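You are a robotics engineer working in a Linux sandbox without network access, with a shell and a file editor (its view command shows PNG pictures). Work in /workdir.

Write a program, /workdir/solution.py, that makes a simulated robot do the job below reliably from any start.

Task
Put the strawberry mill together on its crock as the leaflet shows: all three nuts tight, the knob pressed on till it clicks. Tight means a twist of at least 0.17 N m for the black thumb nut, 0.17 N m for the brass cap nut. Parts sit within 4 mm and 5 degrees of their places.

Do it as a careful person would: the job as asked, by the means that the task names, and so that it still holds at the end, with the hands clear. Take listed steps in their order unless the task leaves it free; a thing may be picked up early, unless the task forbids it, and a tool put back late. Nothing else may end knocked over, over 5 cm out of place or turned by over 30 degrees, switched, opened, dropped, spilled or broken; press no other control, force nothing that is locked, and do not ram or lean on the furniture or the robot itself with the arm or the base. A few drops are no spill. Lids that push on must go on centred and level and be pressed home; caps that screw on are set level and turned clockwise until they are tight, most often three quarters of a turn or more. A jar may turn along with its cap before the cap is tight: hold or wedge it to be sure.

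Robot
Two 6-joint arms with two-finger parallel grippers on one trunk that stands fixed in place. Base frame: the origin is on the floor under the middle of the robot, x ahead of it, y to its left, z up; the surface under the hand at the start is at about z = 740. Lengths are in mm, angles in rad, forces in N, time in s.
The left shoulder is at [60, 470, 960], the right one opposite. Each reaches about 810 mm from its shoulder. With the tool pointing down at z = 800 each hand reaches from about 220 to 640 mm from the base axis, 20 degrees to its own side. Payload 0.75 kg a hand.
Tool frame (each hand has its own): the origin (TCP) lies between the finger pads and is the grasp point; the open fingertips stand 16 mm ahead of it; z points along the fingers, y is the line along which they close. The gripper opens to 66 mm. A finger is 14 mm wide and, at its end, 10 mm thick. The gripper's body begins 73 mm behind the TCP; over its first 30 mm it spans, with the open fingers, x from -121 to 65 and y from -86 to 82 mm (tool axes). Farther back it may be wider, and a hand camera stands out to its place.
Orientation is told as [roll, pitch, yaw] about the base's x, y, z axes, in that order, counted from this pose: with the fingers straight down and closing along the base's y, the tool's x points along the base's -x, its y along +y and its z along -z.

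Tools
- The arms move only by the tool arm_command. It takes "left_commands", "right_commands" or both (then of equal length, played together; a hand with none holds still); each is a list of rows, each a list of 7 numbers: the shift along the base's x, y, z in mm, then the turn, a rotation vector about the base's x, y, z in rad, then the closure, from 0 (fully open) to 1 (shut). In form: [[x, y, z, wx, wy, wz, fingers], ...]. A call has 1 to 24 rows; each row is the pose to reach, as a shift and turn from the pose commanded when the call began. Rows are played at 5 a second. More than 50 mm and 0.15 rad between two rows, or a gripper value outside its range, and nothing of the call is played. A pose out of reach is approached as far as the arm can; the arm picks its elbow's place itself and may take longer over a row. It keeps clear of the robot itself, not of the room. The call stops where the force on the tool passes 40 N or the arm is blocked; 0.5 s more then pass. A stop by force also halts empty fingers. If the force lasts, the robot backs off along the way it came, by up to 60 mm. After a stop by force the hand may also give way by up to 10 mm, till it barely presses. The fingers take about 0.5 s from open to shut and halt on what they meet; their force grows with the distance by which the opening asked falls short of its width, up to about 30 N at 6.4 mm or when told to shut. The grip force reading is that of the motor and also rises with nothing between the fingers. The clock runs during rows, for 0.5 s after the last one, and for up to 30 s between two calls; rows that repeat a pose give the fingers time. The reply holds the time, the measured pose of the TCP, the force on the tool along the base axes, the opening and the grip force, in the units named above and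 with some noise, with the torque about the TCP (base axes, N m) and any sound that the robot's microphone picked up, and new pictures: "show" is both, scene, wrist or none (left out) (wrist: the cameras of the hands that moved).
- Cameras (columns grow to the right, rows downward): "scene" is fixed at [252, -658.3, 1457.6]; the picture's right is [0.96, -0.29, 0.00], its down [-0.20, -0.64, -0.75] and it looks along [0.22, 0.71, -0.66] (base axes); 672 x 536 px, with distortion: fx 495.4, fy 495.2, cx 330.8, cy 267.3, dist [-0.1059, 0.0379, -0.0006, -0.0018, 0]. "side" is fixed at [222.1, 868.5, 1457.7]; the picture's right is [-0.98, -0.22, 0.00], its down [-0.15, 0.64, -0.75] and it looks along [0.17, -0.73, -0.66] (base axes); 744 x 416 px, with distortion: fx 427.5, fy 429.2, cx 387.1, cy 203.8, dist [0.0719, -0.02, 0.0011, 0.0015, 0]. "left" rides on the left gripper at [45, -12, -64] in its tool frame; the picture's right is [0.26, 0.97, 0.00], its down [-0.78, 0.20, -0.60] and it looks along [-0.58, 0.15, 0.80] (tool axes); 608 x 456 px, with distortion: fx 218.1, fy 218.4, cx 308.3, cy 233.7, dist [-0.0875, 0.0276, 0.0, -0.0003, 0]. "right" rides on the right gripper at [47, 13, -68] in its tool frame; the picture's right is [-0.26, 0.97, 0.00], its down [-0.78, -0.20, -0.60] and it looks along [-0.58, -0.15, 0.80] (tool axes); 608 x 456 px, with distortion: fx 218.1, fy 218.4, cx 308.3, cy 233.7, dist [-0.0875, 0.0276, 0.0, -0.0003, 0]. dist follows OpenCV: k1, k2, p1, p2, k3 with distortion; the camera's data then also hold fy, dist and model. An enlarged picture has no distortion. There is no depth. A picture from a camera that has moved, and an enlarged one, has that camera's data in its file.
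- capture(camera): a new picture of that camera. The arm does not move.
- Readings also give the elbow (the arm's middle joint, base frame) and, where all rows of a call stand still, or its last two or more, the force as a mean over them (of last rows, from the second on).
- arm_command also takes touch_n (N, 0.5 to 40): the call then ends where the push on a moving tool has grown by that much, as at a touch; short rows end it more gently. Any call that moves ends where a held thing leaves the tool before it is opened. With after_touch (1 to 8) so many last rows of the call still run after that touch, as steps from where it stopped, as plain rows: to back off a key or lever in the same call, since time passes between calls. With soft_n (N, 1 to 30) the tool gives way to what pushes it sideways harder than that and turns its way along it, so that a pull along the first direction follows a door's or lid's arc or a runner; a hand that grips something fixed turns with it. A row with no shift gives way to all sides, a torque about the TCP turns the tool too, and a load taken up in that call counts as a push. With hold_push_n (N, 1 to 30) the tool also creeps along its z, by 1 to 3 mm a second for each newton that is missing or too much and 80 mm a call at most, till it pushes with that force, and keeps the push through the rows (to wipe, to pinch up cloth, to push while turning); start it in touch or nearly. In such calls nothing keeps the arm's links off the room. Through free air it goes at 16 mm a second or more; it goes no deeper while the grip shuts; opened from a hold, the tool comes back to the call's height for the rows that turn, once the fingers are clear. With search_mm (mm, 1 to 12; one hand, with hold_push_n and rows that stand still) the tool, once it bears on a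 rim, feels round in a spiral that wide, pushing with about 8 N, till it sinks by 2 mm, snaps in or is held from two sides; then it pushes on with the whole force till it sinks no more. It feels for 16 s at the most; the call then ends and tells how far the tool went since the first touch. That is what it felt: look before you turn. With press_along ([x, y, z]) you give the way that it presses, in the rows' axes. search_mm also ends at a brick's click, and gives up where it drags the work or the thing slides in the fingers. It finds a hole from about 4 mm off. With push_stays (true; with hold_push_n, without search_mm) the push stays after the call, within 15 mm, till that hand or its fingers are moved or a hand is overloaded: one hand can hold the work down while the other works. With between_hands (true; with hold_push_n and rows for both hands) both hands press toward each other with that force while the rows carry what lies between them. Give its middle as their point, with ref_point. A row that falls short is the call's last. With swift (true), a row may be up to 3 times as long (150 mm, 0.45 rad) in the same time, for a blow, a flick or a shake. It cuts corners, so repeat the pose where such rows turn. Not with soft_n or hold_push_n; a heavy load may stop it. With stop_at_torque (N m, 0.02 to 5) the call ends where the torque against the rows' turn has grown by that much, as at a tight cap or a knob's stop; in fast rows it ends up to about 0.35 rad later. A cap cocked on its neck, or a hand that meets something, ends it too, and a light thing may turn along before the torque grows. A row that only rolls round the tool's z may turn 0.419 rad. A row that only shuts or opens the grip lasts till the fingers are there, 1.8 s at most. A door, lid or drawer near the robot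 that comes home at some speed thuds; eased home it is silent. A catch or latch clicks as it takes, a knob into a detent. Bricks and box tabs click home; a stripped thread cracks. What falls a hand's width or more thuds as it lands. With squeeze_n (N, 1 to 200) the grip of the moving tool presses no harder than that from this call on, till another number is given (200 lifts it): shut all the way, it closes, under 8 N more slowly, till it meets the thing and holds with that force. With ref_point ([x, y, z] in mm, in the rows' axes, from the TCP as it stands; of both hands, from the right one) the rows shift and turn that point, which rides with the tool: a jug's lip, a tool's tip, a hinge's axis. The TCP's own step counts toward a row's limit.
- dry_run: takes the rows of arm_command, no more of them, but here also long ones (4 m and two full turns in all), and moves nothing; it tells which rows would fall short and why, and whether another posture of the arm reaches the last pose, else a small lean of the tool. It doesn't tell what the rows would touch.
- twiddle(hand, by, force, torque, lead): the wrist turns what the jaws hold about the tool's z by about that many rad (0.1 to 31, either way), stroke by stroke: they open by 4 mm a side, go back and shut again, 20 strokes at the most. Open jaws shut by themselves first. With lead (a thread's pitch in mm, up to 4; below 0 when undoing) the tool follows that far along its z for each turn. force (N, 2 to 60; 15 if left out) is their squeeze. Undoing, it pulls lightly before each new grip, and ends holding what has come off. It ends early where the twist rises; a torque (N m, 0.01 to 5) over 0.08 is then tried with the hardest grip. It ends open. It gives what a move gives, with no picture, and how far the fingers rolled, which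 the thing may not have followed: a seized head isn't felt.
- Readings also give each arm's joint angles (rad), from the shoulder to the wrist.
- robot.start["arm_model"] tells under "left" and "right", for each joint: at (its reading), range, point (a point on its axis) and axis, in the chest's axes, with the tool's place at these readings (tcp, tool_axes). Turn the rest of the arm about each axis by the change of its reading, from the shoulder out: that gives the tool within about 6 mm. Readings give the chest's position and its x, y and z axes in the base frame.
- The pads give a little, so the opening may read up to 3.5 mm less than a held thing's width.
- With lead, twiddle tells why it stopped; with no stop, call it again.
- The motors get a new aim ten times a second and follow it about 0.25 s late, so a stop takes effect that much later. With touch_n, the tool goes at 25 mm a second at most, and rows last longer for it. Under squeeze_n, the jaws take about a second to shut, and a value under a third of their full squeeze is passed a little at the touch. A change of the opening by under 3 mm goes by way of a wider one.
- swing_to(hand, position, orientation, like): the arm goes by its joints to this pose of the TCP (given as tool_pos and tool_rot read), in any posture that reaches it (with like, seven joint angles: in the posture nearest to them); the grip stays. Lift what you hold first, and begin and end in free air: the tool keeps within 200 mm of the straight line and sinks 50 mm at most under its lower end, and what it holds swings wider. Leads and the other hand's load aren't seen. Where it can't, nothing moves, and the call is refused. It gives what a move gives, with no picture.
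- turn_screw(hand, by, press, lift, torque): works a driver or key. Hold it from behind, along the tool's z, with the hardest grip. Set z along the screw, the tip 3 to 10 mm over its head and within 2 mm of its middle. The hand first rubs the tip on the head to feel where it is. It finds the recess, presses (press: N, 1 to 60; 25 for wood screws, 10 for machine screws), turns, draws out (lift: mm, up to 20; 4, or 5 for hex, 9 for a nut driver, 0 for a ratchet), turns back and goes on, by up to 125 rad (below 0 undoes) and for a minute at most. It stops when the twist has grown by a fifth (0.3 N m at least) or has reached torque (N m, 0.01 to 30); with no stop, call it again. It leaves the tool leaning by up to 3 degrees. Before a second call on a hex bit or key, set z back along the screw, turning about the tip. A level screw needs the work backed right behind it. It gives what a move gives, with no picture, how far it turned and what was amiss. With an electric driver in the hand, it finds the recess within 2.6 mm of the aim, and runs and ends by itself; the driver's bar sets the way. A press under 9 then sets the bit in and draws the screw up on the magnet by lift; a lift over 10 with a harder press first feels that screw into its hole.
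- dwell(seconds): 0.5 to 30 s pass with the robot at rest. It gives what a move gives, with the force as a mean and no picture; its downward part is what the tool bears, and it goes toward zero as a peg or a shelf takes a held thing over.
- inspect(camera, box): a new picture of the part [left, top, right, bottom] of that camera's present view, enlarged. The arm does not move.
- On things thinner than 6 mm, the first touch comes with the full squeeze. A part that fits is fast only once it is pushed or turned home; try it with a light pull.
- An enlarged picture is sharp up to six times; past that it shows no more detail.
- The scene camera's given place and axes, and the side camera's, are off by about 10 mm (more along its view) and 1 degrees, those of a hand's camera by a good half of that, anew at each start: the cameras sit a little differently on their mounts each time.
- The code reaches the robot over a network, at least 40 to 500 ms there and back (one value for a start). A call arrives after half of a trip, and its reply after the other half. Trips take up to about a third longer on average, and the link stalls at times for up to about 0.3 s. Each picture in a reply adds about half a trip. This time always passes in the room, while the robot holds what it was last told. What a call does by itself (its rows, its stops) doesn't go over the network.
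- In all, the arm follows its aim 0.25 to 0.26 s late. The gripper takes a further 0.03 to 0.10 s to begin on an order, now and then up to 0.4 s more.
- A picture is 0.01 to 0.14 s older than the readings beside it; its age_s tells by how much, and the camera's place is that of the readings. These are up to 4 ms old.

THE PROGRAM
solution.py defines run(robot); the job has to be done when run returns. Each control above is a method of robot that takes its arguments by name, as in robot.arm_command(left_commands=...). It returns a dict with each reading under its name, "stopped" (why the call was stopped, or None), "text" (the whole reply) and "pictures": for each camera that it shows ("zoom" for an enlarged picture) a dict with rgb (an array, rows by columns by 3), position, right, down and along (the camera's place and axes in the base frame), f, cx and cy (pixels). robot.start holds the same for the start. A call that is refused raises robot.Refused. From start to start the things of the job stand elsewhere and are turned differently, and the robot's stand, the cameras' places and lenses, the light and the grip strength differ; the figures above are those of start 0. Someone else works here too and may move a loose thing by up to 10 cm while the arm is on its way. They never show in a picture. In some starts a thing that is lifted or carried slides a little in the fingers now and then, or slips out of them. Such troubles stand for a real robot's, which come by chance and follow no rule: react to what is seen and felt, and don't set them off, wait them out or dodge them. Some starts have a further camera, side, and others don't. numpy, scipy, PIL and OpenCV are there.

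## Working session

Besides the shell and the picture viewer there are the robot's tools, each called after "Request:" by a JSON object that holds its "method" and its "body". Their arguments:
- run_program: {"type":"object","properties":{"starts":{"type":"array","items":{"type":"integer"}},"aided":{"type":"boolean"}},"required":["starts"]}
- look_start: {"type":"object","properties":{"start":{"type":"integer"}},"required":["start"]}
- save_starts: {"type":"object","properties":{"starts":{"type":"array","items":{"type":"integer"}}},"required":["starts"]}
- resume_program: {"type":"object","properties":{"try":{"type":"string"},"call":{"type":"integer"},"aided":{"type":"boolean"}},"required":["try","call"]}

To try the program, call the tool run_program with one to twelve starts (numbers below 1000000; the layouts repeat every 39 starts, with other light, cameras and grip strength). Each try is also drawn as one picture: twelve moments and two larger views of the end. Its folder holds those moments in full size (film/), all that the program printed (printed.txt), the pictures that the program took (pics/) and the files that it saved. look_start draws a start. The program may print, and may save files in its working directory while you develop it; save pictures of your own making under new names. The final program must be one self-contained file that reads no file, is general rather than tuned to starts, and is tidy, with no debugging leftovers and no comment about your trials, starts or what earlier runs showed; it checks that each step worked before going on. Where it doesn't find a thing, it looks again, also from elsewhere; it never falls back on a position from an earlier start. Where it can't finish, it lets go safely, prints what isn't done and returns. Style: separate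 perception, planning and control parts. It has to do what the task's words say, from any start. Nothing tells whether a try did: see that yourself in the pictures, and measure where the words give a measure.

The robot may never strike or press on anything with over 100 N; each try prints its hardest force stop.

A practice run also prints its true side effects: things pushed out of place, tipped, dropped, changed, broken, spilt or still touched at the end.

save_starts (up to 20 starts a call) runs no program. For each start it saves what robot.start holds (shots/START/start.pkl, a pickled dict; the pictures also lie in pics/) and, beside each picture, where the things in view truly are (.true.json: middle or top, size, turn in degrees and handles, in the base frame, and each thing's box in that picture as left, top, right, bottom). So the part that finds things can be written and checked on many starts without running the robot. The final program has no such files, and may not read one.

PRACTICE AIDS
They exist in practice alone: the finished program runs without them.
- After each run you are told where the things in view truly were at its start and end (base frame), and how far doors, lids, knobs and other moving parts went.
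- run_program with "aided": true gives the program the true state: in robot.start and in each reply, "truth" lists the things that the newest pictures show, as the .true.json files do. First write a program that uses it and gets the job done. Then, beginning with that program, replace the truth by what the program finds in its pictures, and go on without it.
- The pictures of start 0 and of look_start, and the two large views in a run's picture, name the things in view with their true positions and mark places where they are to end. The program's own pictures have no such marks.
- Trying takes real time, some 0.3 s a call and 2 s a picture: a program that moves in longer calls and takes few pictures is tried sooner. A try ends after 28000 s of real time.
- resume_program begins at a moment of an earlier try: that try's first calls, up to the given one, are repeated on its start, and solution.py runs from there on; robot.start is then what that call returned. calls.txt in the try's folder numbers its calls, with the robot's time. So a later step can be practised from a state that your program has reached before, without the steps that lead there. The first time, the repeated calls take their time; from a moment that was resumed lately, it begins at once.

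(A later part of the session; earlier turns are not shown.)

```bash
cd /workdir; cat src/80_assembly.py
```

```text
# =============================================================================
# The assembly
# =============================================================================

class Seat:
    """Where a part belongs, and how it gets there."""

    def __init__(self, base, offset, turns, rise, align, force, slack):
        self.base, self.offset = base, offset   # the part that it sits on, and its place on that part
        self.turns = turns                      # in how many turns it fits
        self.rise, self.align = rise, align     # the heights at which it arrives and at which it is lined up
        self.force, self.slack = force, slack   # the push that takes it home, and how high it may then stand


SEATS = {'hopper': Seat('crock', (0, 0, 60), 2, 60, 10, 3, 3.0),
         'sieve': Seat('hopper', (0, 0, 3), 24, 62, 8, 3, 3.0),
         'paddle': Seat('sieve', (0, 0, 3), 24, 62, 21, 3, 3.5),
         'bar': Seat('hopper', (0, 0, 48.6), 2, 36, 25, 8, 3.0),
         'nut': Seat('hopper', (STUD_X, 0, 54.6), 24, 45, 11, 3, 6.8),
         'second nut': Seat('hopper', (-STUD_X, 0, 54.6), 24, 45, 11, 3, 6.8),
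         'crank': Seat('paddle', (0, 0, 52), 6, 28, 11, 2, 3.0),
         'cap': Seat('paddle', (0, 0, 60), 24, 42, 11, 3, 6.2),
         'knob': Seat('crank', (CRANK_ARM, 0, 8), 24, 62, 22, 3, 14.0)}
SCREWS = ('nut', 'second nut', 'cap')
# Where to try next when a part does not go in: round the place that the pictures gave.
PECKS = [(0, 0)] * 2 + [1.3 * heading(a)[:2] for a in np.arange(5) * 144 * DEG]
ROLL_LIMIT = 2.8
TIGHT = 0.26            # the twist that is aimed at, in N m
LEAST_TWIST = 0.19      # what will do where the fingers slip before that
MOST_SETBACKS = 6       # for one part


class Assembly(Scout):
    """The leaflet's steps."""

    def __init__(self, robot):
        super().__init__(robot)
        self.done = []

    @property
    def undone(self):
        return [name for name in SEATS if name not in self.done]

    def seats(self, name):
        seat = SEATS[name]
        return [self.world.frame(seat.base) @ standing(*seat.offset, 2 * np.pi * k / seat.turns) for k in range(seat.turns)]

    def seat_for(self, name, frame):
        """Of the part's seats, the one that is turned most like a pose."""
        best = max(self.seats(name), key=lambda seat: seat[:3, 0] @ frame[:3, 0])
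        return best @ standing(0, 0, 0, yaw_of(inverse(best) @ frame)) if SEATS[name].turns > 6 else best

    def arrange(self):
        """Drag the crock to where an upright hand reaches all its threads."""
        for _ in range(4):
            plan = self.planner.workplace(self.undone, self.mill)
            if plan is None:
                return
            goal, in_the_way = plan
            way = np.linspace(self.world.frame('crock')[:3, 3], goal[:3, 3], 10)
            for name in in_the_way:
                transfer = self.planner.aside(name, self.planner.nearest(goal[:3, 3]), way)
                if transfer:
                    self.shift(transfer)
            hold = self.planner.drag(goal, self.mill)
            if hold is None:
                raise Setback('the crock cannot be taken by an ear')
            self.drag(hold)

    def fetch(self, name):
        """Bring a part over its seat; give the last transfer."""
        seat = SEATS[name]
        for _ in range(4):
            seats = self.seats(name)
            transfer = self.planner.next_leg(name, seats, seat.rise, name in UPRIGHT)
            if transfer is None:
                break
            if any(transfer.goal is goal for goal in seats):
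                log('fetch', name, transfer.arm.side, transfer.cost, transfer.grasp.lean / DEG, transfer.pick.opening, transfer.place.opening)  #dev
                self.pick(transfer)
                self.travel(transfer.arm, shifted(transfer.goal, seat.rise * UP) @ inverse(transfer.arm.grip))
                return transfer
            self.shift(transfer)
        raise Setback(f'no hand can bring the {name} to the mill')

    def sight_point(self, arm, body, point, doubt, blockers):
        """Where a point of a body truly is, from two pictures taken with the hand rolled round."""
        information, push = np.diag(np.array([8, 8, 1.5]) ** -2.0), np.zeros(3)
        for roll in (-0.3, ROLL_LIMIT):
            arm.roll_to(roll)
            fit = self.sight(arm, [body], doubt, [Body(SHAPES[arm.held], arm.load), *blockers])
            if fit.score > 0.35:
                found = carry(fit.move, point)
                ray = unit(found - fit.picture.eye)
                across = (np.eye(3) - np.outer(ray, ray)) / 0.25 ** 2
                information, push = information + across, push + across @ (found - point)
        if not push.any():
            raise Setback(f'the place for the {arm.held} is not to be seen')
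        log('sighted', np.linalg.solve(information, push))  #dev
        return point + np.linalg.solve(information, push)

    def look_at_paddle(self, arm):
        """See how the paddle is turned, and where its shaft stands."""
        fit = self.sight(arm, [self.world.things['paddle']], Doubt(4, 2, 0.4 * DEG, 12 * DEG), self.in_view(arm, 'paddle'))
        if fit.score > POOR_FIT:
            self.world.move(['paddle'], fit.move)

    def line_up(self, arm, name):
        """Hold a part just over its seat; give the seat."""
        seat = SEATS[name]
        self.check_grip(arm, Doubt(4, 3, 5 * DEG, 5 * DEG))
        self.look_at_mill(arm, Doubt(10, 5, 1 * DEG, 3 * DEG))
        goal = self.seat_for(name, arm.load)
        self.hover(arm, goal, seat.rise, 2)
        if name in UPRIGHT:
            if name == 'knob':
                tip = carry(goal, (0, 0, 18))
                tip = self.sight_point(arm, self.world.things['crank'], tip, Doubt(5, 2, 1 * DEG, 6 * DEG), [self.world.things['cap']]) - tip
            else:
                peg = Body(SHAPES['thread' if name == 'cap' else 'stud'], goal)
                tip = self.sight_point(arm, peg, peg.middle, Doubt(5, 1), []) - peg.middle
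            goal = standing(*(goal[:3, 3] + tip), yaw_of(arm.load))
            self.check_grip(arm, Doubt(3, 2, 2 * DEG, 2 * DEG))
            self.hover(arm, goal, seat.align + 1, 1)
            self.check_grip(arm, Doubt(3, 2, 2 * DEG, 2 * DEG))
            return goal
        if name == 'crank':
            self.look_at_paddle(arm)
        self.hover(arm, self.seat_for(name, arm.load), seat.align + (8 if name == 'crank' else 4), 1)
        self.check_grip(arm, Doubt(3, 2, 2 * DEG, 2 * DEG))
        if name == 'crank':
            self.look_at_paddle(arm)
        else:
            self.glance_at_mill(arm)
        return self.seat_for(name, arm.load)

    def catches(self, arm, goal, height):
        """Give a nut its first turn; True if it has taken the thread."""
        arm.roll_to(-ROLL_LIMIT, stop_at_torque=0.22)
        now = self.height(arm, goal)
        log('first turn', height, now, err(arm, goal))  #dev
        return now > 1 and (now < SEATS[arm.held].slack or 0.6 < height - now < 2)

    def put_on(self, name):
        """Fetch a part and set it in its place; give the arm.  A nut or the knob stays in the fingers."""
        seat, transfer = SEATS[name], self.fetch(name)
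        arm = transfer.arm
        for peck in PECKS:
            goal = self.line_up(arm, name)
            aim = shifted(goal, (*peck, 0))
            self.hover(arm, aim, seat.align, 0.3 if name in (*SCREWS, 'crank') else 0.5)
            height = self.lower(arm, aim, seat.force, 4.0)
            log('lowered', name, height)  #dev
            if self.catches(arm, goal, height) if name in SCREWS else height < seat.slack:
                break
            arm.ease()
            arm.glide(shifted(arm.tool, (seat.rise - self.height(arm, goal)) * UP), step=12)
        else:
            raise Setback(f'the {name} does not go in')
        self.mill.append(name)
        if name in UPRIGHT:
            self.world.put(name, arm.load)
            self.goal = goal
        else:
            self.release(arm, transfer.place.opening, goal)
            self.check_seated(arm, name)
        return arm

    def check_seated(self, arm, name):
        """Look whether a part sits as it should on the mill; if it doesn't, it counts as loose again."""
        world = self.world
        arm.set_gap(FULL_GAP) if name in ('hopper', 'bar', 'crank') else None
        self.view_from(arm, carry(world.frame('crock'), (0, 0, 110)), 95, 5)
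        self.mill.remove(name)
        goal = world.frame(name)
        base = [n for n in self.mill if n == 'hopper'] or ['crock']
        around = self.sight(arm, [world.things[n] for n in base], Doubt(8, 5, 1 * DEG, 5 * DEG), self.in_view(arm, *base) + [world.things[name]])
        if around.score > POOR_FIT:
            world.move(self.mill + [name], around.move)
        goal = world.frame(name)
        if name == 'sieve':
            fit = self.sight(arm, [Body(SHAPES['sieve pin'], goal @ pose((0, 0, 3)))], Doubt(5, 0.5), self.in_view(arm))
            fit.move = pose(carry(fit.move, carry(goal, (0, 0, 15))) - carry(goal, (0, 0, 15)))
        else:
          fit = self.sight(arm, [world.things[name]], Doubt(6, 6, 5 * DEG, (30 if name in ('paddle', 'crank') else 4) * DEG), self.in_view(arm), around.picture)
        off = inverse(goal) @ fit.move @ goal
        log('seated', name, around.score, fit.score, off[:3, 3], tilt_of(off) / DEG, yaw_of(off) / DEG, truths([name]))  #dev
        if fit.score < POOR_FIT:
            self.lose(name)
        if norm(off[:2, 3]) > 3.8 or abs(off[2, 3]) > 4.5 or tilt_of(off) > (10 if name == 'crank' else 4) * DEG:
            world.put(name, goal @ off)
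            raise Setback(f'the {name} does not sit right')
        self.mill.append(name)
        if name in ('hopper', 'sieve'):
            world.put(name, goal @ standing(*off[:2, 3], 0, yaw_of(off)))
        elif name in ('paddle', 'crank'):
            world.put(name, goal @ standing(0, 0, 0, yaw_of(off)))

    def over(self, arm, name, height):
        """The upright tool pose with the fingertips this high over a nut's foot."""
        return pose(self.world.frame(name)[:3, 3] + (height + TIP) * UP, turn_between(arm.tool[:3, 2], -UP) @ arm.tool[:3, :3])

    def let_go_of_nut(self, arm, name):
        arm.ease()
        arm.held = None
        arm.set_gap(39)
        arm.glide(self.over(arm, name, 8))

    def take_nut(self, arm, name, roll):
        """Roll the open hand to an angle and shut it on a nut that is on its thread."""
        arm.roll_to(roll)
        fit = self.sight(arm, [self.world.things[name]], Doubt(6, 3, 1 * DEG))
        if fit.score < GOOD_FIT - 0.1:
            raise Setback(f'the {name} is not on its thread')
        self.world.put(name, levelled(name, fit.move @ self.world.frame(name)))
        log('nut at', (self.world.frame(name)[:3, 3] - self.seats(name)[0][:3, 3]).round(1), [t[1:] for t in truths([name.split()[-1]]) if t[4][1] > 800])  #dev
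        arm.settle(self.over(arm, name, 6), within=1, height=1.5)
        arm.set_gap(0)
        if arm.gap < 18:
            raise Setback(f'the fingers missed the {name}')
        arm.follow([arm.joints], force=-3 * UP, free=False, step=8)

    def stroke(self, arm, end):
        """Turn a nut clockwise, as far as a roll angle; True if it got tight."""
        while arm.roll > end + 0.1:
            ran_free = arm.roll_to(end, stop_at_torque=0.22)
            log('stroke', ran_free, arm.roll, arm.twist, arm.reading('ft_torque')[2])  #dev
            if ran_free and arm.twist < 0.12:
                return False
            twists = []
            while arm.roll > end - 0.15 and len(twists) < 12 and (len(twists) < 3 or twists[-1] > 0.1):
                arm.roll_by(-0.03)
                twists.append(arm.twist)
                log('nudge', arm.roll, arm.twist, arm.reading('ft_torque')[2])  #dev
                if len(twists) > 1 and min(twists[-2:]) > TIGHT:
                    return True
            if len(twists) == 12 and np.median(twists[-6:]) > LEAST_TWIST:
                return True
        return False

    def screw_down(self, arm, name, low=-ROLL_LIMIT, high=ROLL_LIMIT):
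        """Turn a nut stroke by stroke till it is tight.  The hand starts and ends open round it."""
        for _ in range(int(70 / (high - low))):
            self.take_nut(arm, name, high)
            tight = self.stroke(arm, low)
            self.let_go_of_nut(arm, name)
            if tight:
                return
        raise Setback(f'the {name} does not get tight')

    def look_at_crank(self, arm):
        """See which way the crank points."""
        world = self.world
        shaft = world.frame('cap')[:3, 3]
        crank = Body(SHAPES['crank'], standing(*shaft[:2], self.seats('crank')[0][2, 3], yaw_of(world.frame('crank'))))
        fit = self.sight(arm, [crank], Doubt(3, 2, 3 * DEG, np.pi, crank.frame[:3, 3]), [world.things['cap']])
        if fit.score < POOR_FIT:
            return None
        turned = wrap(yaw_of(fit.move @ crank.frame) - yaw_of(world.frame('crank')))
        for name in ('paddle', 'crank'):
            world.put(name, world.frame(name) @ standing(0, 0, 0, turned))
        log('crank', fit.score, yaw_of(world.frame('crank')) / DEG, truths(['crank', 'cap']))  #dev
        return turned

    def point_crank(self, arm, yaw, follows):
        """Turn the cap clockwise till the crank, which goes along once the cap is down, points a certain way."""
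        for _ in range(14):
            for roll in (ROLL_LIMIT, 0.5):
                arm.roll_to(roll)
                turned = self.look_at_crank(arm)
                if turned is not None:
                    break
            else:
                raise Setback('the crank is not to be seen')
            follows = follows or abs(turned) > 25 * DEG
            need = (yaw_of(self.world.frame('crank')) - yaw) % (2 * np.pi)
            if follows and abs(wrap(need)) < 7 * DEG:
                return
            self.take_nut(arm, 'cap', ROLL_LIMIT)
            arm.roll_to(max(arm.roll - (need if follows else 2 * np.pi), -ROLL_LIMIT), stop_at_torque=0.22)
            self.let_go_of_nut(arm, 'cap')
        raise Setback('the crank does not turn along with its cap')

    def hold_crank(self, arm):
        """Take the crank's end from the side.  Give the pose from which the hand came."""
        crank = self.world.things['crank']
        far = shifted(crank.frame @ CRANK_HOLD.tool @ pose((0, 0, -100)), 40 * UP)
        joints = arm.calibration.joints_for(far)
        if joints is None:
            raise Setback('the other hand cannot reach the crank')
        arm.set_gap(50)
        arm.swing(arm.joints * (1, 1, 1, 0, 0, 1) - (0, 0, 0, 0, 0.4, 0))
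        arm.follow([joints])
        for back, up, doubt in ((60, 22, Doubt(16, 10, 3 * DEG, 6 * DEG)), (25, 6, Doubt(5, 3, 1 * DEG, 3 * DEG))):
            arm.settle(shifted(crank.frame @ CRANK_HOLD.tool @ pose((0, 0, -back)), up * UP), within=2, height=2)
            fit = self.sight(arm, [crank], doubt, self.in_view(arm, 'crank') + fingers_at(self.other(arm).tool, self.other(arm).gap))
            if fit.score > POOR_FIT:
                crank = crank.moved(fit.move)
        arm.settle(crank.frame @ CRANK_HOLD.tool, within=2, height=1.5)
        arm.set_gap(0)
        log('holding', arm.gap)  #dev
        if abs(arm.gap - CRANK_HOLD.width) > 4:
            raise Setback('the other hand missed the crank')

    def leave_crank(self, arm):
        arm.ease()
        arm.set_gap(50)
        arm.glide(shifted(arm.tool @ pose((0, 0, -100)), 40 * UP), step=20)
        self.park(arm)

    def tighten_cap(self, arm):
        """Screw the cap down while the other hand holds the crank; then turn the crank over the bar."""
        holder = self.other(arm)
        yaw = self.planner.crank_turn(holder, self.world.frame('crank'))
        self.point_crank(arm, yaw, False)
        facing = wrap(arm.roll + yaw - bearing(arm.tool[:3, 0]))
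        middle = np.clip(facing, -ROLL_LIMIT, ROLL_LIMIT)
        arm.roll_to(middle)
        self.hold_crank(holder)
        self.screw_down(arm, 'cap', max(facing - 1.75, -ROLL_LIMIT), min(facing + 1.75, ROLL_LIMIT))
        arm.roll_to(middle)
        self.leave_crank(holder)
        bar = self.world.frame('bar')
        self.point_crank(arm, yaw_of(bar) + np.pi * (bar[:3, 0] @ (arm.shoulder - bar[:3, 3]) < 0), True)

    def press_knob(self, arm):
        """Push the knob down its pin till it clicks."""
        goal, clicks = self.goal, self.link.clicks
        for force in (6, 10, 14, 18, 22, 26, 30):
            arm.glide(goal @ pose((0, 0, self.height(arm, goal))) @ inverse(arm.grip), force=-force * UP, free=False, step=8)
            log('push', force, err(arm, goal), arm.reading('contact_force').round(), truths(['knob', 'crank']))  #dev
            if self.link.clicks > clicks:
                break
        self.release(arm, 40, goal)
        if self.link.clicks == clicks:
            raise Setback('the knob did not click')

    def fit(self, name):
        """One step of the leaflet."""
        for lost in sorted(self.missing, key=lambda n: n != 'crock'):
            if not self.find(lost, rounds=4 if lost in ('crock', name) else 1) and lost in ('crock', name):
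                raise Setback(f'the {lost} is not to be found')
        if name not in self.world.things and not self.find(name):
            raise Setback(f'the {name} is not to be found')
        crock = self.world.frame('crock')
        if not self.done or self.planner.awkwardness(crock[:2, 3], yaw_of(crock), [name]) > 3.5:
            self.arrange()
            snapshot(self, 'towed_' + name[:3])  #dev
        arm = self.put_on(name)
        snapshot(self, 'on_' + name[:3])  #dev
        if name in SCREWS:
            self.let_go_of_nut(arm, name)
            if name == 'cap':
                self.tighten_cap(arm)
            else:
                self.screw_down(arm, name)
            arm.glide(shifted(arm.tool, 35 * UP), step=15)
        elif name == 'knob':
            self.press_knob(arm)
        self.done.append(name)

    def build(self):
        self.explore(('sieve', 'paddle', 'knob', 'cap', 'nut', 'second nut', 'crank'))
        snapshot(self, 'map')  #dev
        self.proceed()

    def proceed(self):
        while self.undone:
            name = self.undone[0]
            try:
                self.fit(name)
                snapshot(self, name[:3])  #dev
            except Setback as setback:
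                log('SETBACK', name, setback)  #dev
                self.setbacks = getattr(self, 'setbacks', 0) + 1
                if self.setbacks > 2 or name in self.mill or any(arm.held for arm in self.arms):
                    raise
        for arm in self.arms:
            self.park(arm)
```

```bash
cd /workdir; cat src/00_head.py src/25_map.py src/50_arm.py
```

```text
"""Assemble the strawberry mill on its crock.

The file has five parts: geometry, the parts' shapes, perception, control and
planning, followed by the job itself.  Lengths are in mm, angles in rad.  A pose
is a 4 x 4 matrix; a part's frame has its origin in the middle of its underside
and z up.
"""
import copy
import itertools

import cv2
import numpy as np
from scipy import ndimage
from scipy.spatial import ConvexHull, cKDTree
from scipy.spatial.transform import Rotation

# =============================================================================
# Geometry
# =============================================================================

DEG = np.pi / 180
UP = np.array([0.0, 0.0, 1.0])
FINGERS_DOWN = np.diag([-1.0, 1.0, -1.0])


def unit(v):
    v = np.asarray(v, float)
    return v / np.maximum(np.linalg.norm(v, axis=-1, keepdims=True), 1e-9)


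def norm(v):
    return float(np.linalg.norm(v))


def wrap(angle, period=2 * np.pi):
    return (angle + period / 2) % period - period / 2


def turn(vector):
    """Rotation matrix of a rotation vector."""
    return cv2.Rodrigues(np.asarray(vector, float))[0]


def turn_of(matrix):
    """Rotation vector of a rotation matrix."""
    return Rotation.from_matrix(matrix[:3, :3]).as_rotvec()


def about_z(angle):
    return turn([0, 0, angle])


def turn_between(a, b):
    """The smallest rotation that takes direction a to direction b."""
    a, b = unit(a), unit(b)
    axis = np.cross(a, b)
    return turn(unit(axis) * np.arctan2(norm(axis), a @ b))


def pose(position=(0, 0, 0), rotation=None):
    result = np.eye(4)
    result[:3, 3] = position
    if rotation is not None:
        result[:3, :3] = rotation
    return result


def standing(x, y, z, yaw=0.0):
    return pose((x, y, z), about_z(yaw))


def inverse(frame):
    return pose(-frame[:3, :3].T @ frame[:3, 3], frame[:3, :3].T)


def carry(frame, points):
    """Points given in a frame, expressed in that frame's parent."""
    return np.asarray(points, float) @ frame[:3, :3].T + frame[:3, 3]


def shifted(frame, by):
    return pose(frame[:3, 3] + by, frame[:3, :3])


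def turned_about(frame, point, rotation):
    return pose(point + rotation @ (frame[:3, 3] - point), rotation @ frame[:3, :3])


def move_about(centre, vector):
    """The move made of a shift and a turn about centre."""
    rotation = turn(vector[3:])
    return pose(centre + vector[:3] - rotation @ centre, rotation)


def difference(frame, goal, centre):
    """The shift and the turn about centre that take a frame to its goal."""
    move = goal @ inverse(frame)
    return np.r_[carry(move, centre) - centre, turn_of(move)]


def yaw_of(frame):
    return float(np.arctan2(frame[1, 0], frame[0, 0]))


def tilt_of(frame):
    return float(np.arccos(np.clip(frame[2, 2], -1, 1)))


def heading(angle):
    return np.array([np.cos(angle), np.sin(angle), 0.0])


def bearing(vector):
    return float(np.arctan2(vector[1], vector[0]))


def skew(v):
    return np.array([[0, -v[2], v[1]], [v[2], 0, -v[0]], [-v[1], v[0], 0]])


TABLE = 740.0
# How a part shows from above: its colour, the inner and outer radius of a ring, the height of its upper side,
# and how much of the ring it fills.
LOOKS = dict(crock=('cream', 0, 69, 90, 0.6), hopper=('grey', 45, 68, 45, 0.8), bar=('red', 0, 100, 20, 0.16),
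             sieve=('steel', 0, 44, 6, 0.9), paddle=('black', 0, 42, 14, 0.6), crank=('steel', 0, 24, 14, 0.45),
             knob=('red', 0, 12, 24, 0.9), cap=('brass', 0, 12, 12, 0.8), nut=('black', 0, 13, 12, 0.7))


def inside(edges, points):
    """How far some points lie within a convex outline, given by its line equations."""
    return np.min(-points[..., :2] @ edges[:, :2].T - edges[:, 2], axis=-1)


def ramp(value, low, high):
    return np.clip((value - low) / (high - low), 0, 1).astype(np.float32)


def colour_shares(picture):
    """For each colour that matters, how far each pixel has it.  Wood and trays are the measure."""
    r, g, b = cv2.split(np.log(cv2.GaussianBlur(picture.rgb.astype(np.float32), (0, 0), 0.8) + 8))
    warmth, redness, yellowness, light = r - b, r - g, 2 * g - r - b, (r + g + b) / 3
    top = (warmth > 0.32) & (warmth < 0.8) & (redness < 0.35) & picture.free
    top = top if top.sum() > 2000 else picture.free
    warmth, light = warmth / np.median(warmth[top]), light - np.median(light[top])
    yellowness -= np.percentile(yellowness[top], 15)
    grey = ramp(warmth, 0.65, 0.3) * ramp(redness, -0.2, -0.1) * ramp(redness, 0.4, 0.2)
    warm = ramp(warmth, 0.6, 0.8) * ramp(redness, 0.5, 0.35)
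    dark = ramp(light, -0.2, -0.7)
    return dict(grey=grey, steel=grey * (1 - 0.7 * dark), black=grey * (0.3 + 0.7 * dark), red=ramp(redness, 0.35, 0.7),
                cream=ramp(warmth, 0.85, 0.65) * ramp(warmth, 0.05, 0.3) * ramp(light, -0.9, -0.5),
                brass=ramp(g - b, 0.65, 1.0), yellow=warm * ramp(yellowness, 0.07, 0.15), top=warm)


def finger_mask(pictures):
    """The pixels that are dark in all of a hand's pictures: its own open fingers."""
    lightest = np.max([cv2.cvtColor(p.rgb, cv2.COLOR_RGB2GRAY) for p in pictures], axis=0)
    return (lightest < 0.45 * np.median(lightest[:len(lightest) // 3])).astype(np.uint8)


def silhouette(picture, body):
    """The pixels that a body covers, taken as convex."""
    mask = np.zeros(picture.rgb.shape[:2], np.uint8)
    points = carry(body.frame, body.shape.cloud(max(4.0, 5 * body.shape.spacing)))
    points = points[unit(points - picture.eye) @ picture.frame[:3, 2] > 0.4]
    if len(points) > 3:
        cv2.fillConvexPoly(mask, cv2.convexHull(picture.project(points).round().astype(np.int32)), 1)
    return cv2.dilate(mask, np.ones((7, 7), np.uint8)) > 0


class TopView:
    """The table as seen from straight above, pieced together from pictures of the hands' cameras."""
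    CELL = 2.5
    GRID = np.stack(np.meshgrid(np.arange(150, 950, CELL), np.arange(-700, 750, CELL), indexing='ij'), -1)

    def __init__(self, pictures):
        self.pictures = pictures

    def share(self, colour, height, known=()):
        """How much of a colour each cell shows at some height over the table, and whether it is seen at all."""
        points = np.dstack([self.GRID, np.full(self.GRID.shape[:2], TABLE + height)])
        total, weights = np.zeros((2, *self.GRID.shape[:2]), np.float32)
        for picture in self.pictures:
            free = picture.free & ~np.any([silhouette(picture, body) for body in known], axis=0)
            pixels = picture.project(points)
            weight = picture.shows(pixels) * picture.sample(free.astype(np.float32), pixels)
            weight *= np.maximum(-unit(points - picture.eye)[..., 2], 0) ** 10
            total += weight * picture.sample(colour_shares(picture)[colour], pixels)
            weights += weight
        return total / (weights + 1e-9), weights > 0.002

    def patches(self, colour, height, least_area):
        """The corners of each large patch of a colour, the largest first."""
        share, seen = self.share(colour, height)
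        mask = cv2.morphologyEx(((share > 0.5) & seen).astype(np.uint8), cv2.MORPH_OPEN, np.ones((3, 3), np.uint8))
        outlines = [self.GRID[o[:, 0, 1], o[:, 0, 0]].astype(np.float32)
                    for o in cv2.findContours(mask, cv2.RETR_EXTERNAL, cv2.CHAIN_APPROX_NONE)[0]]
        return sorted((o for o in outlines if cv2.contourArea(o) > least_area), key=cv2.contourArea, reverse=True)

    def table(self):
        """The edges of the table top, as line equations."""
        return ConvexHull(np.vstack(self.patches('top', 0, 2e4))).equations

    def trays(self):
        found = {}
        for outline in self.patches('yellow', 9, 2e4)[::-1]:
            corners = cv2.boxPoints(cv2.minAreaRect(outline))
            side = max(corners[1] - corners[0], corners[2] - corners[1], key=norm)
            x, y = corners.mean(0)
            found['left tray' if y > 0 else 'right tray'] = standing(x, y, TABLE, wrap(bearing(side), np.pi))
        return found

    def leaflet(self, known):
        """The pose of the leaflet's board, told by its pale foot on the wood."""
        share, seen = self.share('top', 3, known)
        wood = np.where(seen, 2 * share - 1, 0)
        probes = np.array([(x, y, np.sign(-x)) for x in (-20, -6, 6, 20) for y in range(-200, 201, 20)]
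                          + [(x, y, 2) for x in (6, 20) for y in (-235, -220, 220, 235)], float)
        places = self.GRID[150:300:2, 160:400:4].reshape(-1, 2)
        best = []
        for yaw in spaced(20 * DEG, 2 * DEG):
            cells = (places[:, None] + probes[:, :2] @ about_z(yaw)[:2, :2].T - self.GRID[0, 0]) / self.CELL
            scores = ndimage.map_coordinates(wood, cells.transpose(2, 0, 1), order=0) @ probes[:, 2]
            best.append((scores.max(), standing(*places[scores.argmax()], TABLE, yaw)))
        return max(best, key=lambda found: found[0])[1]

    def candidates(self, name, known, table, lift=0.0):
        """Places that look like a part, the likeliest first; known bodies are left out of the pictures."""
        colour, inner, radius, height, fill = LOOKS[name.split()[-1]]
        top, seen = self.share('top', height + lift, known)
        widest = (1.5 * radius + 15) / self.CELL
        far_from_top = ndimage.distance_transform_edt(np.pad((top < 0.7) & seen, 60, constant_values=True)) > widest
        on_table = ndimage.distance_transform_edt(~far_from_top)[60:-60, 60:-60] > widest
        on_table &= inside(table, self.GRID) > 0
        share, seen = self.share(colour, height + lift, known)
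        seen = (seen & on_table).astype(np.float32)
        span = np.arange(-int(radius / 2 + 6), int(radius / 2 + 6) + 1) * self.CELL
        away = np.hypot(*np.meshgrid(span, span))
        means = []
        for kernel, least in (((away >= inner) & (away < radius), 0.8), ((away > radius + 4) & (away < 1.25 * radius + 13), 0.3)):
            kernel = kernel.astype(np.float32) / kernel.sum()
            means.append(cv2.filter2D(share * seen, -1, kernel) / np.maximum(cv2.filter2D(seen, -1, kernel), least))
        response = (means[0] - 0.8 * means[1]) / fill * on_table
        peaks = (response == ndimage.maximum_filter(response, int(max(radius, 20) / self.CELL) * 2 + 1)) & (response > 0.2)
        print('candidates', name, np.sort(response[peaks])[::-1][:3], self.GRID[peaks][np.argsort(-response[peaks])][:3].tolist(), file=LOG)  #dev
        return [np.r_[place, TABLE] for place in self.GRID[peaks][np.argsort(-response[peaks])]]


# =============================================================================
# Control
# =============================================================================

class Setback(Exception):
    """A step did not go as planned."""


STIFFNESS = np.array([43, 265, 227, 10.4, 37, 10.4])        # of the joints, N m per rad
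DROOP = np.array([0, 22, 11, 0, 0, 0]) * 1e-3               # how far each joint hangs below its aim
LEAST_STEP = np.array([0.3, 1.5, 1.5, 0.6, 0.3, 0.8]) * 1e-3


class Friction:
    """How far each joint's aim must lead for it to move, learnt by a Kalman filter as the arm moves."""
    USUAL = np.array([4.5, 13, 5, 2.5, 1.5, 4.5]) * 1e-3
    SCATTER = np.array([0.8, 3, 4, 1, 4, 1]) * 1e-3

    def __init__(self):
        self.band = self.USUAL.copy()
        self.lead = np.zeros(6)
        self.doubt = np.array([np.diag([0.01, band / 3]) ** 2 for band in self.band])

    def forget(self):
        self.lead = np.zeros(6)
        self.doubt[:, 0, 0] += 0.02 ** 2

    def learn(self, last_leg, travel):
        """Take in a move through free air."""
        self.doubt[:, 0, 0] += (0.1 * self.SCATTER + 8 * travel * self.SCATTER) ** 2
        self.doubt[:, 1, 1] += (0.02 * self.band) ** 2
        for k in range(6):
            slid = abs(last_leg[k]) > 1.5 * self.SCATTER[k]
            if slid or abs(self.lead[k]) > self.band[k]:
                way = np.array([1, np.sign(last_leg[k] if slid else self.lead[k])])
                gain = self.doubt[k] @ way / (way @ self.doubt[k] @ way + self.SCATTER[k] ** 2)
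                offset, wider = gain * (self.lead[k] - way[1] * self.band[k])
                self.lead[k] -= offset
                self.band[k] = np.clip(self.band[k] + wider, 0.4 * self.USUAL[k], 2.2 * self.USUAL[k])
                self.doubt[k] -= np.outer(gain, way @ self.doubt[k])


class Link:
    """The robot, and its latest readings."""

    def __init__(self, robot):
        self.robot = robot
        self.readings = dict(robot.start)
        self.clicks = 0

    def call(self, control, **arguments):
        try:
            reply = getattr(self.robot, control)(**arguments)
        except self.robot.Refused as refusal:
            raise Setback(f'the robot refused a move ({refusal})') from refusal
        self.readings.update(reply)
        self.clicks += 'click' in reply['text']
        return reply


class Arm:
    """One arm, moved joint by joint so that friction and softness are allowed for."""

    def __init__(self, link, side):
        self.link, self.side = link, side
        start = link.robot.start
        chest = pose(start['chest position'], Rotation.from_matrix(np.transpose(start['chest axes'])).as_matrix())
        self.chain = Chain(start['arm_model'][side], chest)
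        self.calibration = Calibration(self.chain)
        self.lens = Picture(start['pictures'][side])
        self.calibration.note_mount(self.read_tool, self.lens.told)
        self.shoulder = self.chain.shoulder
        self.friction = Friction()
        self.closure = 0.0
        self.clear_view = None              # the pixels that the open fingers leave free
        self.held, self.grip = None, None   # the part in the fingers, and its pose in the tool's frame
        self.joints = self.reading('joint angles')[self.chain.used]
        self.take_readings()

    def reading(self, name):
        return np.array(self.link.readings[f'{self.side}_{name}'])

    @property
    def read_tool(self):
        return pose(self.reading('tool_pos'), Rotation.from_euler('xyz', self.reading('tool_rot')).as_matrix() @ FINGERS_DOWN)

    @property
    def tool(self):
        return self.calibration.tool(self.joints)

    @property
    def gap(self):
        return float(self.reading('finger_gap'))

    @property
    def load(self):
        """The pose of the held part."""
        return self.tool @ self.grip

    @property
    def roll(self):
        """The last joint's angle, counted anticlockwise as the hand's camera sees it."""
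        return float(self.chain.roll_sign * self.joints[5])

    @property
    def twist(self):
        """The clockwise torque that the last joint gives beyond its friction, in N m."""
        return float((-self.chain.roll_sign * self.friction.lead[5] - self.friction.band[5]) * STIFFNESS[5])

    def take_readings(self, read_tool=None):
        coarse = self.reading('joint angles')[self.chain.used]
        exact = self.chain.solve(self.read_tool if read_tool is None else read_tool, coarse)
        joints = coarse if exact is None else exact
        self.friction.lead = self.friction.lead + self.joints - joints
        self.joints = joints

    def lens_at(self, tool):
        """The hand's camera at a pose of the tool, to tell what it would see."""
        self.lens.frame = tool @ self.calibration.mount
        return self.lens

    def photograph(self, points=None):
        """A picture from the hand's camera, enlarged to some points if they are given."""
        if points is None:
            picture = Picture(self.link.call('capture', camera=self.side)['pictures'][self.side])
        else:
            size = np.array([self.lens.width, self.lens.height])
            pixels = np.clip(self.lens_at(self.tool).project(points), 0, size)
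            half = np.maximum(np.ptp(pixels, axis=0) / 2 + 6, size / 12)
            middle = np.clip((pixels.min(0) + pixels.max(0)) / 2, size / 12, size - size / 12)
            box = [int(v) for v in np.r_[np.maximum(middle - half, 0), np.minimum(middle + half, size)]]
            picture = Picture(self.link.call('inspect', camera=self.side, box=box)['pictures']['zoom'])
        self.calibration.note_mount(self.read_tool, picture.told)
        self.take_readings(picture.told @ inverse(self.calibration.told_mount))
        picture.side, picture.joints, picture.frame = self.side, self.joints, self.tool @ self.calibration.mount
        return picture

    def send(self, changes, free=True, step=40.0, **options):
        """Change the joints' aims by each of the given amounts in turn; True unless the robot stopped.

        A row moves the tool by step mm at the most, and the motion starts and ends gently.
        """
        start, before = self.joints - DROOP + self.friction.lead, self.joints
        corners = start + np.vstack([np.zeros(6), changes])
        path = np.vstack([corners[:1]] + [np.linspace(a, b, int(np.abs(a - b).max() / 0.05) + 2)[1:]
                                          for a, b in zip(corners, corners[1:])])
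        frames = [self.chain.forward(joints)[0] for joints in path]
        legs = [difference(a, b, a[:3, 3]) for a, b in zip(frames, frames[1:])]
        covered = np.cumsum([0] + [max(norm(d[:3]), norm(d[3:]) * min(step / 0.135, 300), 1e-6) for d in legs])
        marks = [0.0]
        while marks[-1] < covered[-1]:
            marks.append(marks[-1] + min(step, 10 + 0.8 * marks[-1], 1.5 + 0.55 * (covered[-1] - marks[-1])))
        aims = [self.chain.forward(np.array([np.interp(mark, covered, column) for column in path.T]))[0] for mark in marks]
        for first in range(0, len(aims) - 1, 24):
            base = aims[first]
            rows = [[*map(float, difference(base, aim, base[:3, 3])), self.closure] for aim in aims[first + 1:first + 25]]
            reply = self.link.call('arm_command', **{f'{self.side}_commands': rows}, **options)
            if reply['stopped']:
                break
        self.take_readings()
        moved = self.joints - before
        self.friction.lead = self.friction.lead + changes[-1]
        if reply['stopped']:
            self.friction.forget()
            if self.held and 'left the tool' in reply['stopped']:
                raise Setback(f'the {self.held} slipped out of the fingers')
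        elif free:
            self.friction.learn(moved if len(changes) == 1 else moved - changes[-2] + np.sign(moved) * self.friction.band,
                                np.abs(moved[:5]).max())
        return not reply['stopped']

    def follow(self, waypoints, force=None, **options):
        """Go through some joint readings, with the aims leading by the friction's band and by a force at the end."""
        changes, last = [], self.joints
        for joints in waypoints:
            effort = np.zeros(6) if force is None or joints is not waypoints[-1] else self.lead_for(force)
            way = joints - last + effort
            lead = np.sign(way) * self.friction.band * (np.abs(way) > LEAST_STEP)
            changes.append(joints - self.joints + effort + lead - self.friction.lead)
            last = joints
        return self.send(changes, **options)

    def line(self, goal, start=None):
        """Joint readings along the straight way to a tool pose, or None."""
        tool, joints = (self.tool, self.joints) if start is None else (start, self.calibration.joints_for(start))
        waypoints = []
        way = difference(tool, goal, tool[:3, 3])
        count = int(max(norm(way[:3]) / 30, norm(way[3:]) / 0.12)) + 1
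        for k in range(count):
            joints = self.calibration.joints_for(move_about(tool[:3, 3], way * (k + 1) / count) @ tool, joints)
            if joints is None or np.any(np.abs(joints - self.chain.limits.mean(1)) > np.ptp(self.chain.limits, axis=1) / 2):
                return None
            waypoints.append(joints)
        return waypoints

    def glide(self, goal, **options):
        waypoints = self.line(goal)
        return waypoints is not None and self.follow(waypoints, **options)

    def settle(self, goal, point=(0, 0, 12.0), within=0.4, height=1.5, tries=8):
        """Bring the tool to a pose, and a point that rides with it very near its place.

        The big joints stick, so the wrist alone makes up the last millimetres.
        """
        wrist = (0, 0, -WRIST_TO_TCP)
        for _ in range(tries):
            tool = self.tool
            centre = carry(tool, point)
            error = difference(tool, goal, centre)
            if norm(carry(goal, wrist)[:2] - carry(tool, wrist)[:2]) > 2.5 + within or abs(error[2]) > height:
                self.glide(goal, step=15)
            elif norm(error[:2]) > within or abs(error[5]) > 0.2 * DEG + within / 100:
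                weights = np.array([1, 1, 0.2, 10, 10, 100])
                jacobian = self.chain.jacobian(self.joints, centre)[:, 3:] * weights[:, None]
                change = np.linalg.solve(jacobian.T @ jacobian + 10 ** 2 * np.eye(3), jacobian.T @ (error * weights))
                self.follow([self.joints + np.r_[0, 0, 0, change]])
            else:
                return True
        return False

    def lead_for(self, force):
        """How far the aims must run ahead of the joints for the tool to push with a force."""
        return self.chain.jacobian(self.joints, self.tool[:3, 3])[:3].T @ force / 1000 / STIFFNESS

    def ease(self):
        """Stop pushing on whatever the tool touches."""
        return self.follow([self.joints], free=False, step=10)

    def roll_by(self, angle, **options):
        """Turn the last joint's aim alone; whatever push the other joints give stays."""
        return self.send([np.eye(6)[5] * self.chain.roll_sign * angle], free=False, **options)

    def roll_to(self, angle, **options):
        return self.roll_by(angle - self.roll - self.chain.roll_sign * self.friction.lead[5], **options)

    def swing(self, joints):
        """Let the robot take the arm to some joint readings, even through the straight wrist."""
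        tool, like = self.chain.forward(joints)[0], self.reading('joint angles')
        like[self.chain.used] = joints
        angles = Rotation.from_matrix(tool[:3, :3] @ FINGERS_DOWN).as_euler('xyz')
        reply = self.link.call('swing_to', hand=self.side, position=tool[:3, 3].tolist(), orientation=angles.tolist(),
                               like=like.tolist())
        self.take_readings()
        self.friction.forget()
        return not reply['stopped']

    def set_gap(self, gap, **options):
        self.closure = float(np.clip(1 - gap / FULL_GAP, 0, 1))
        self.send([np.zeros(6)], free=False, **options)
```

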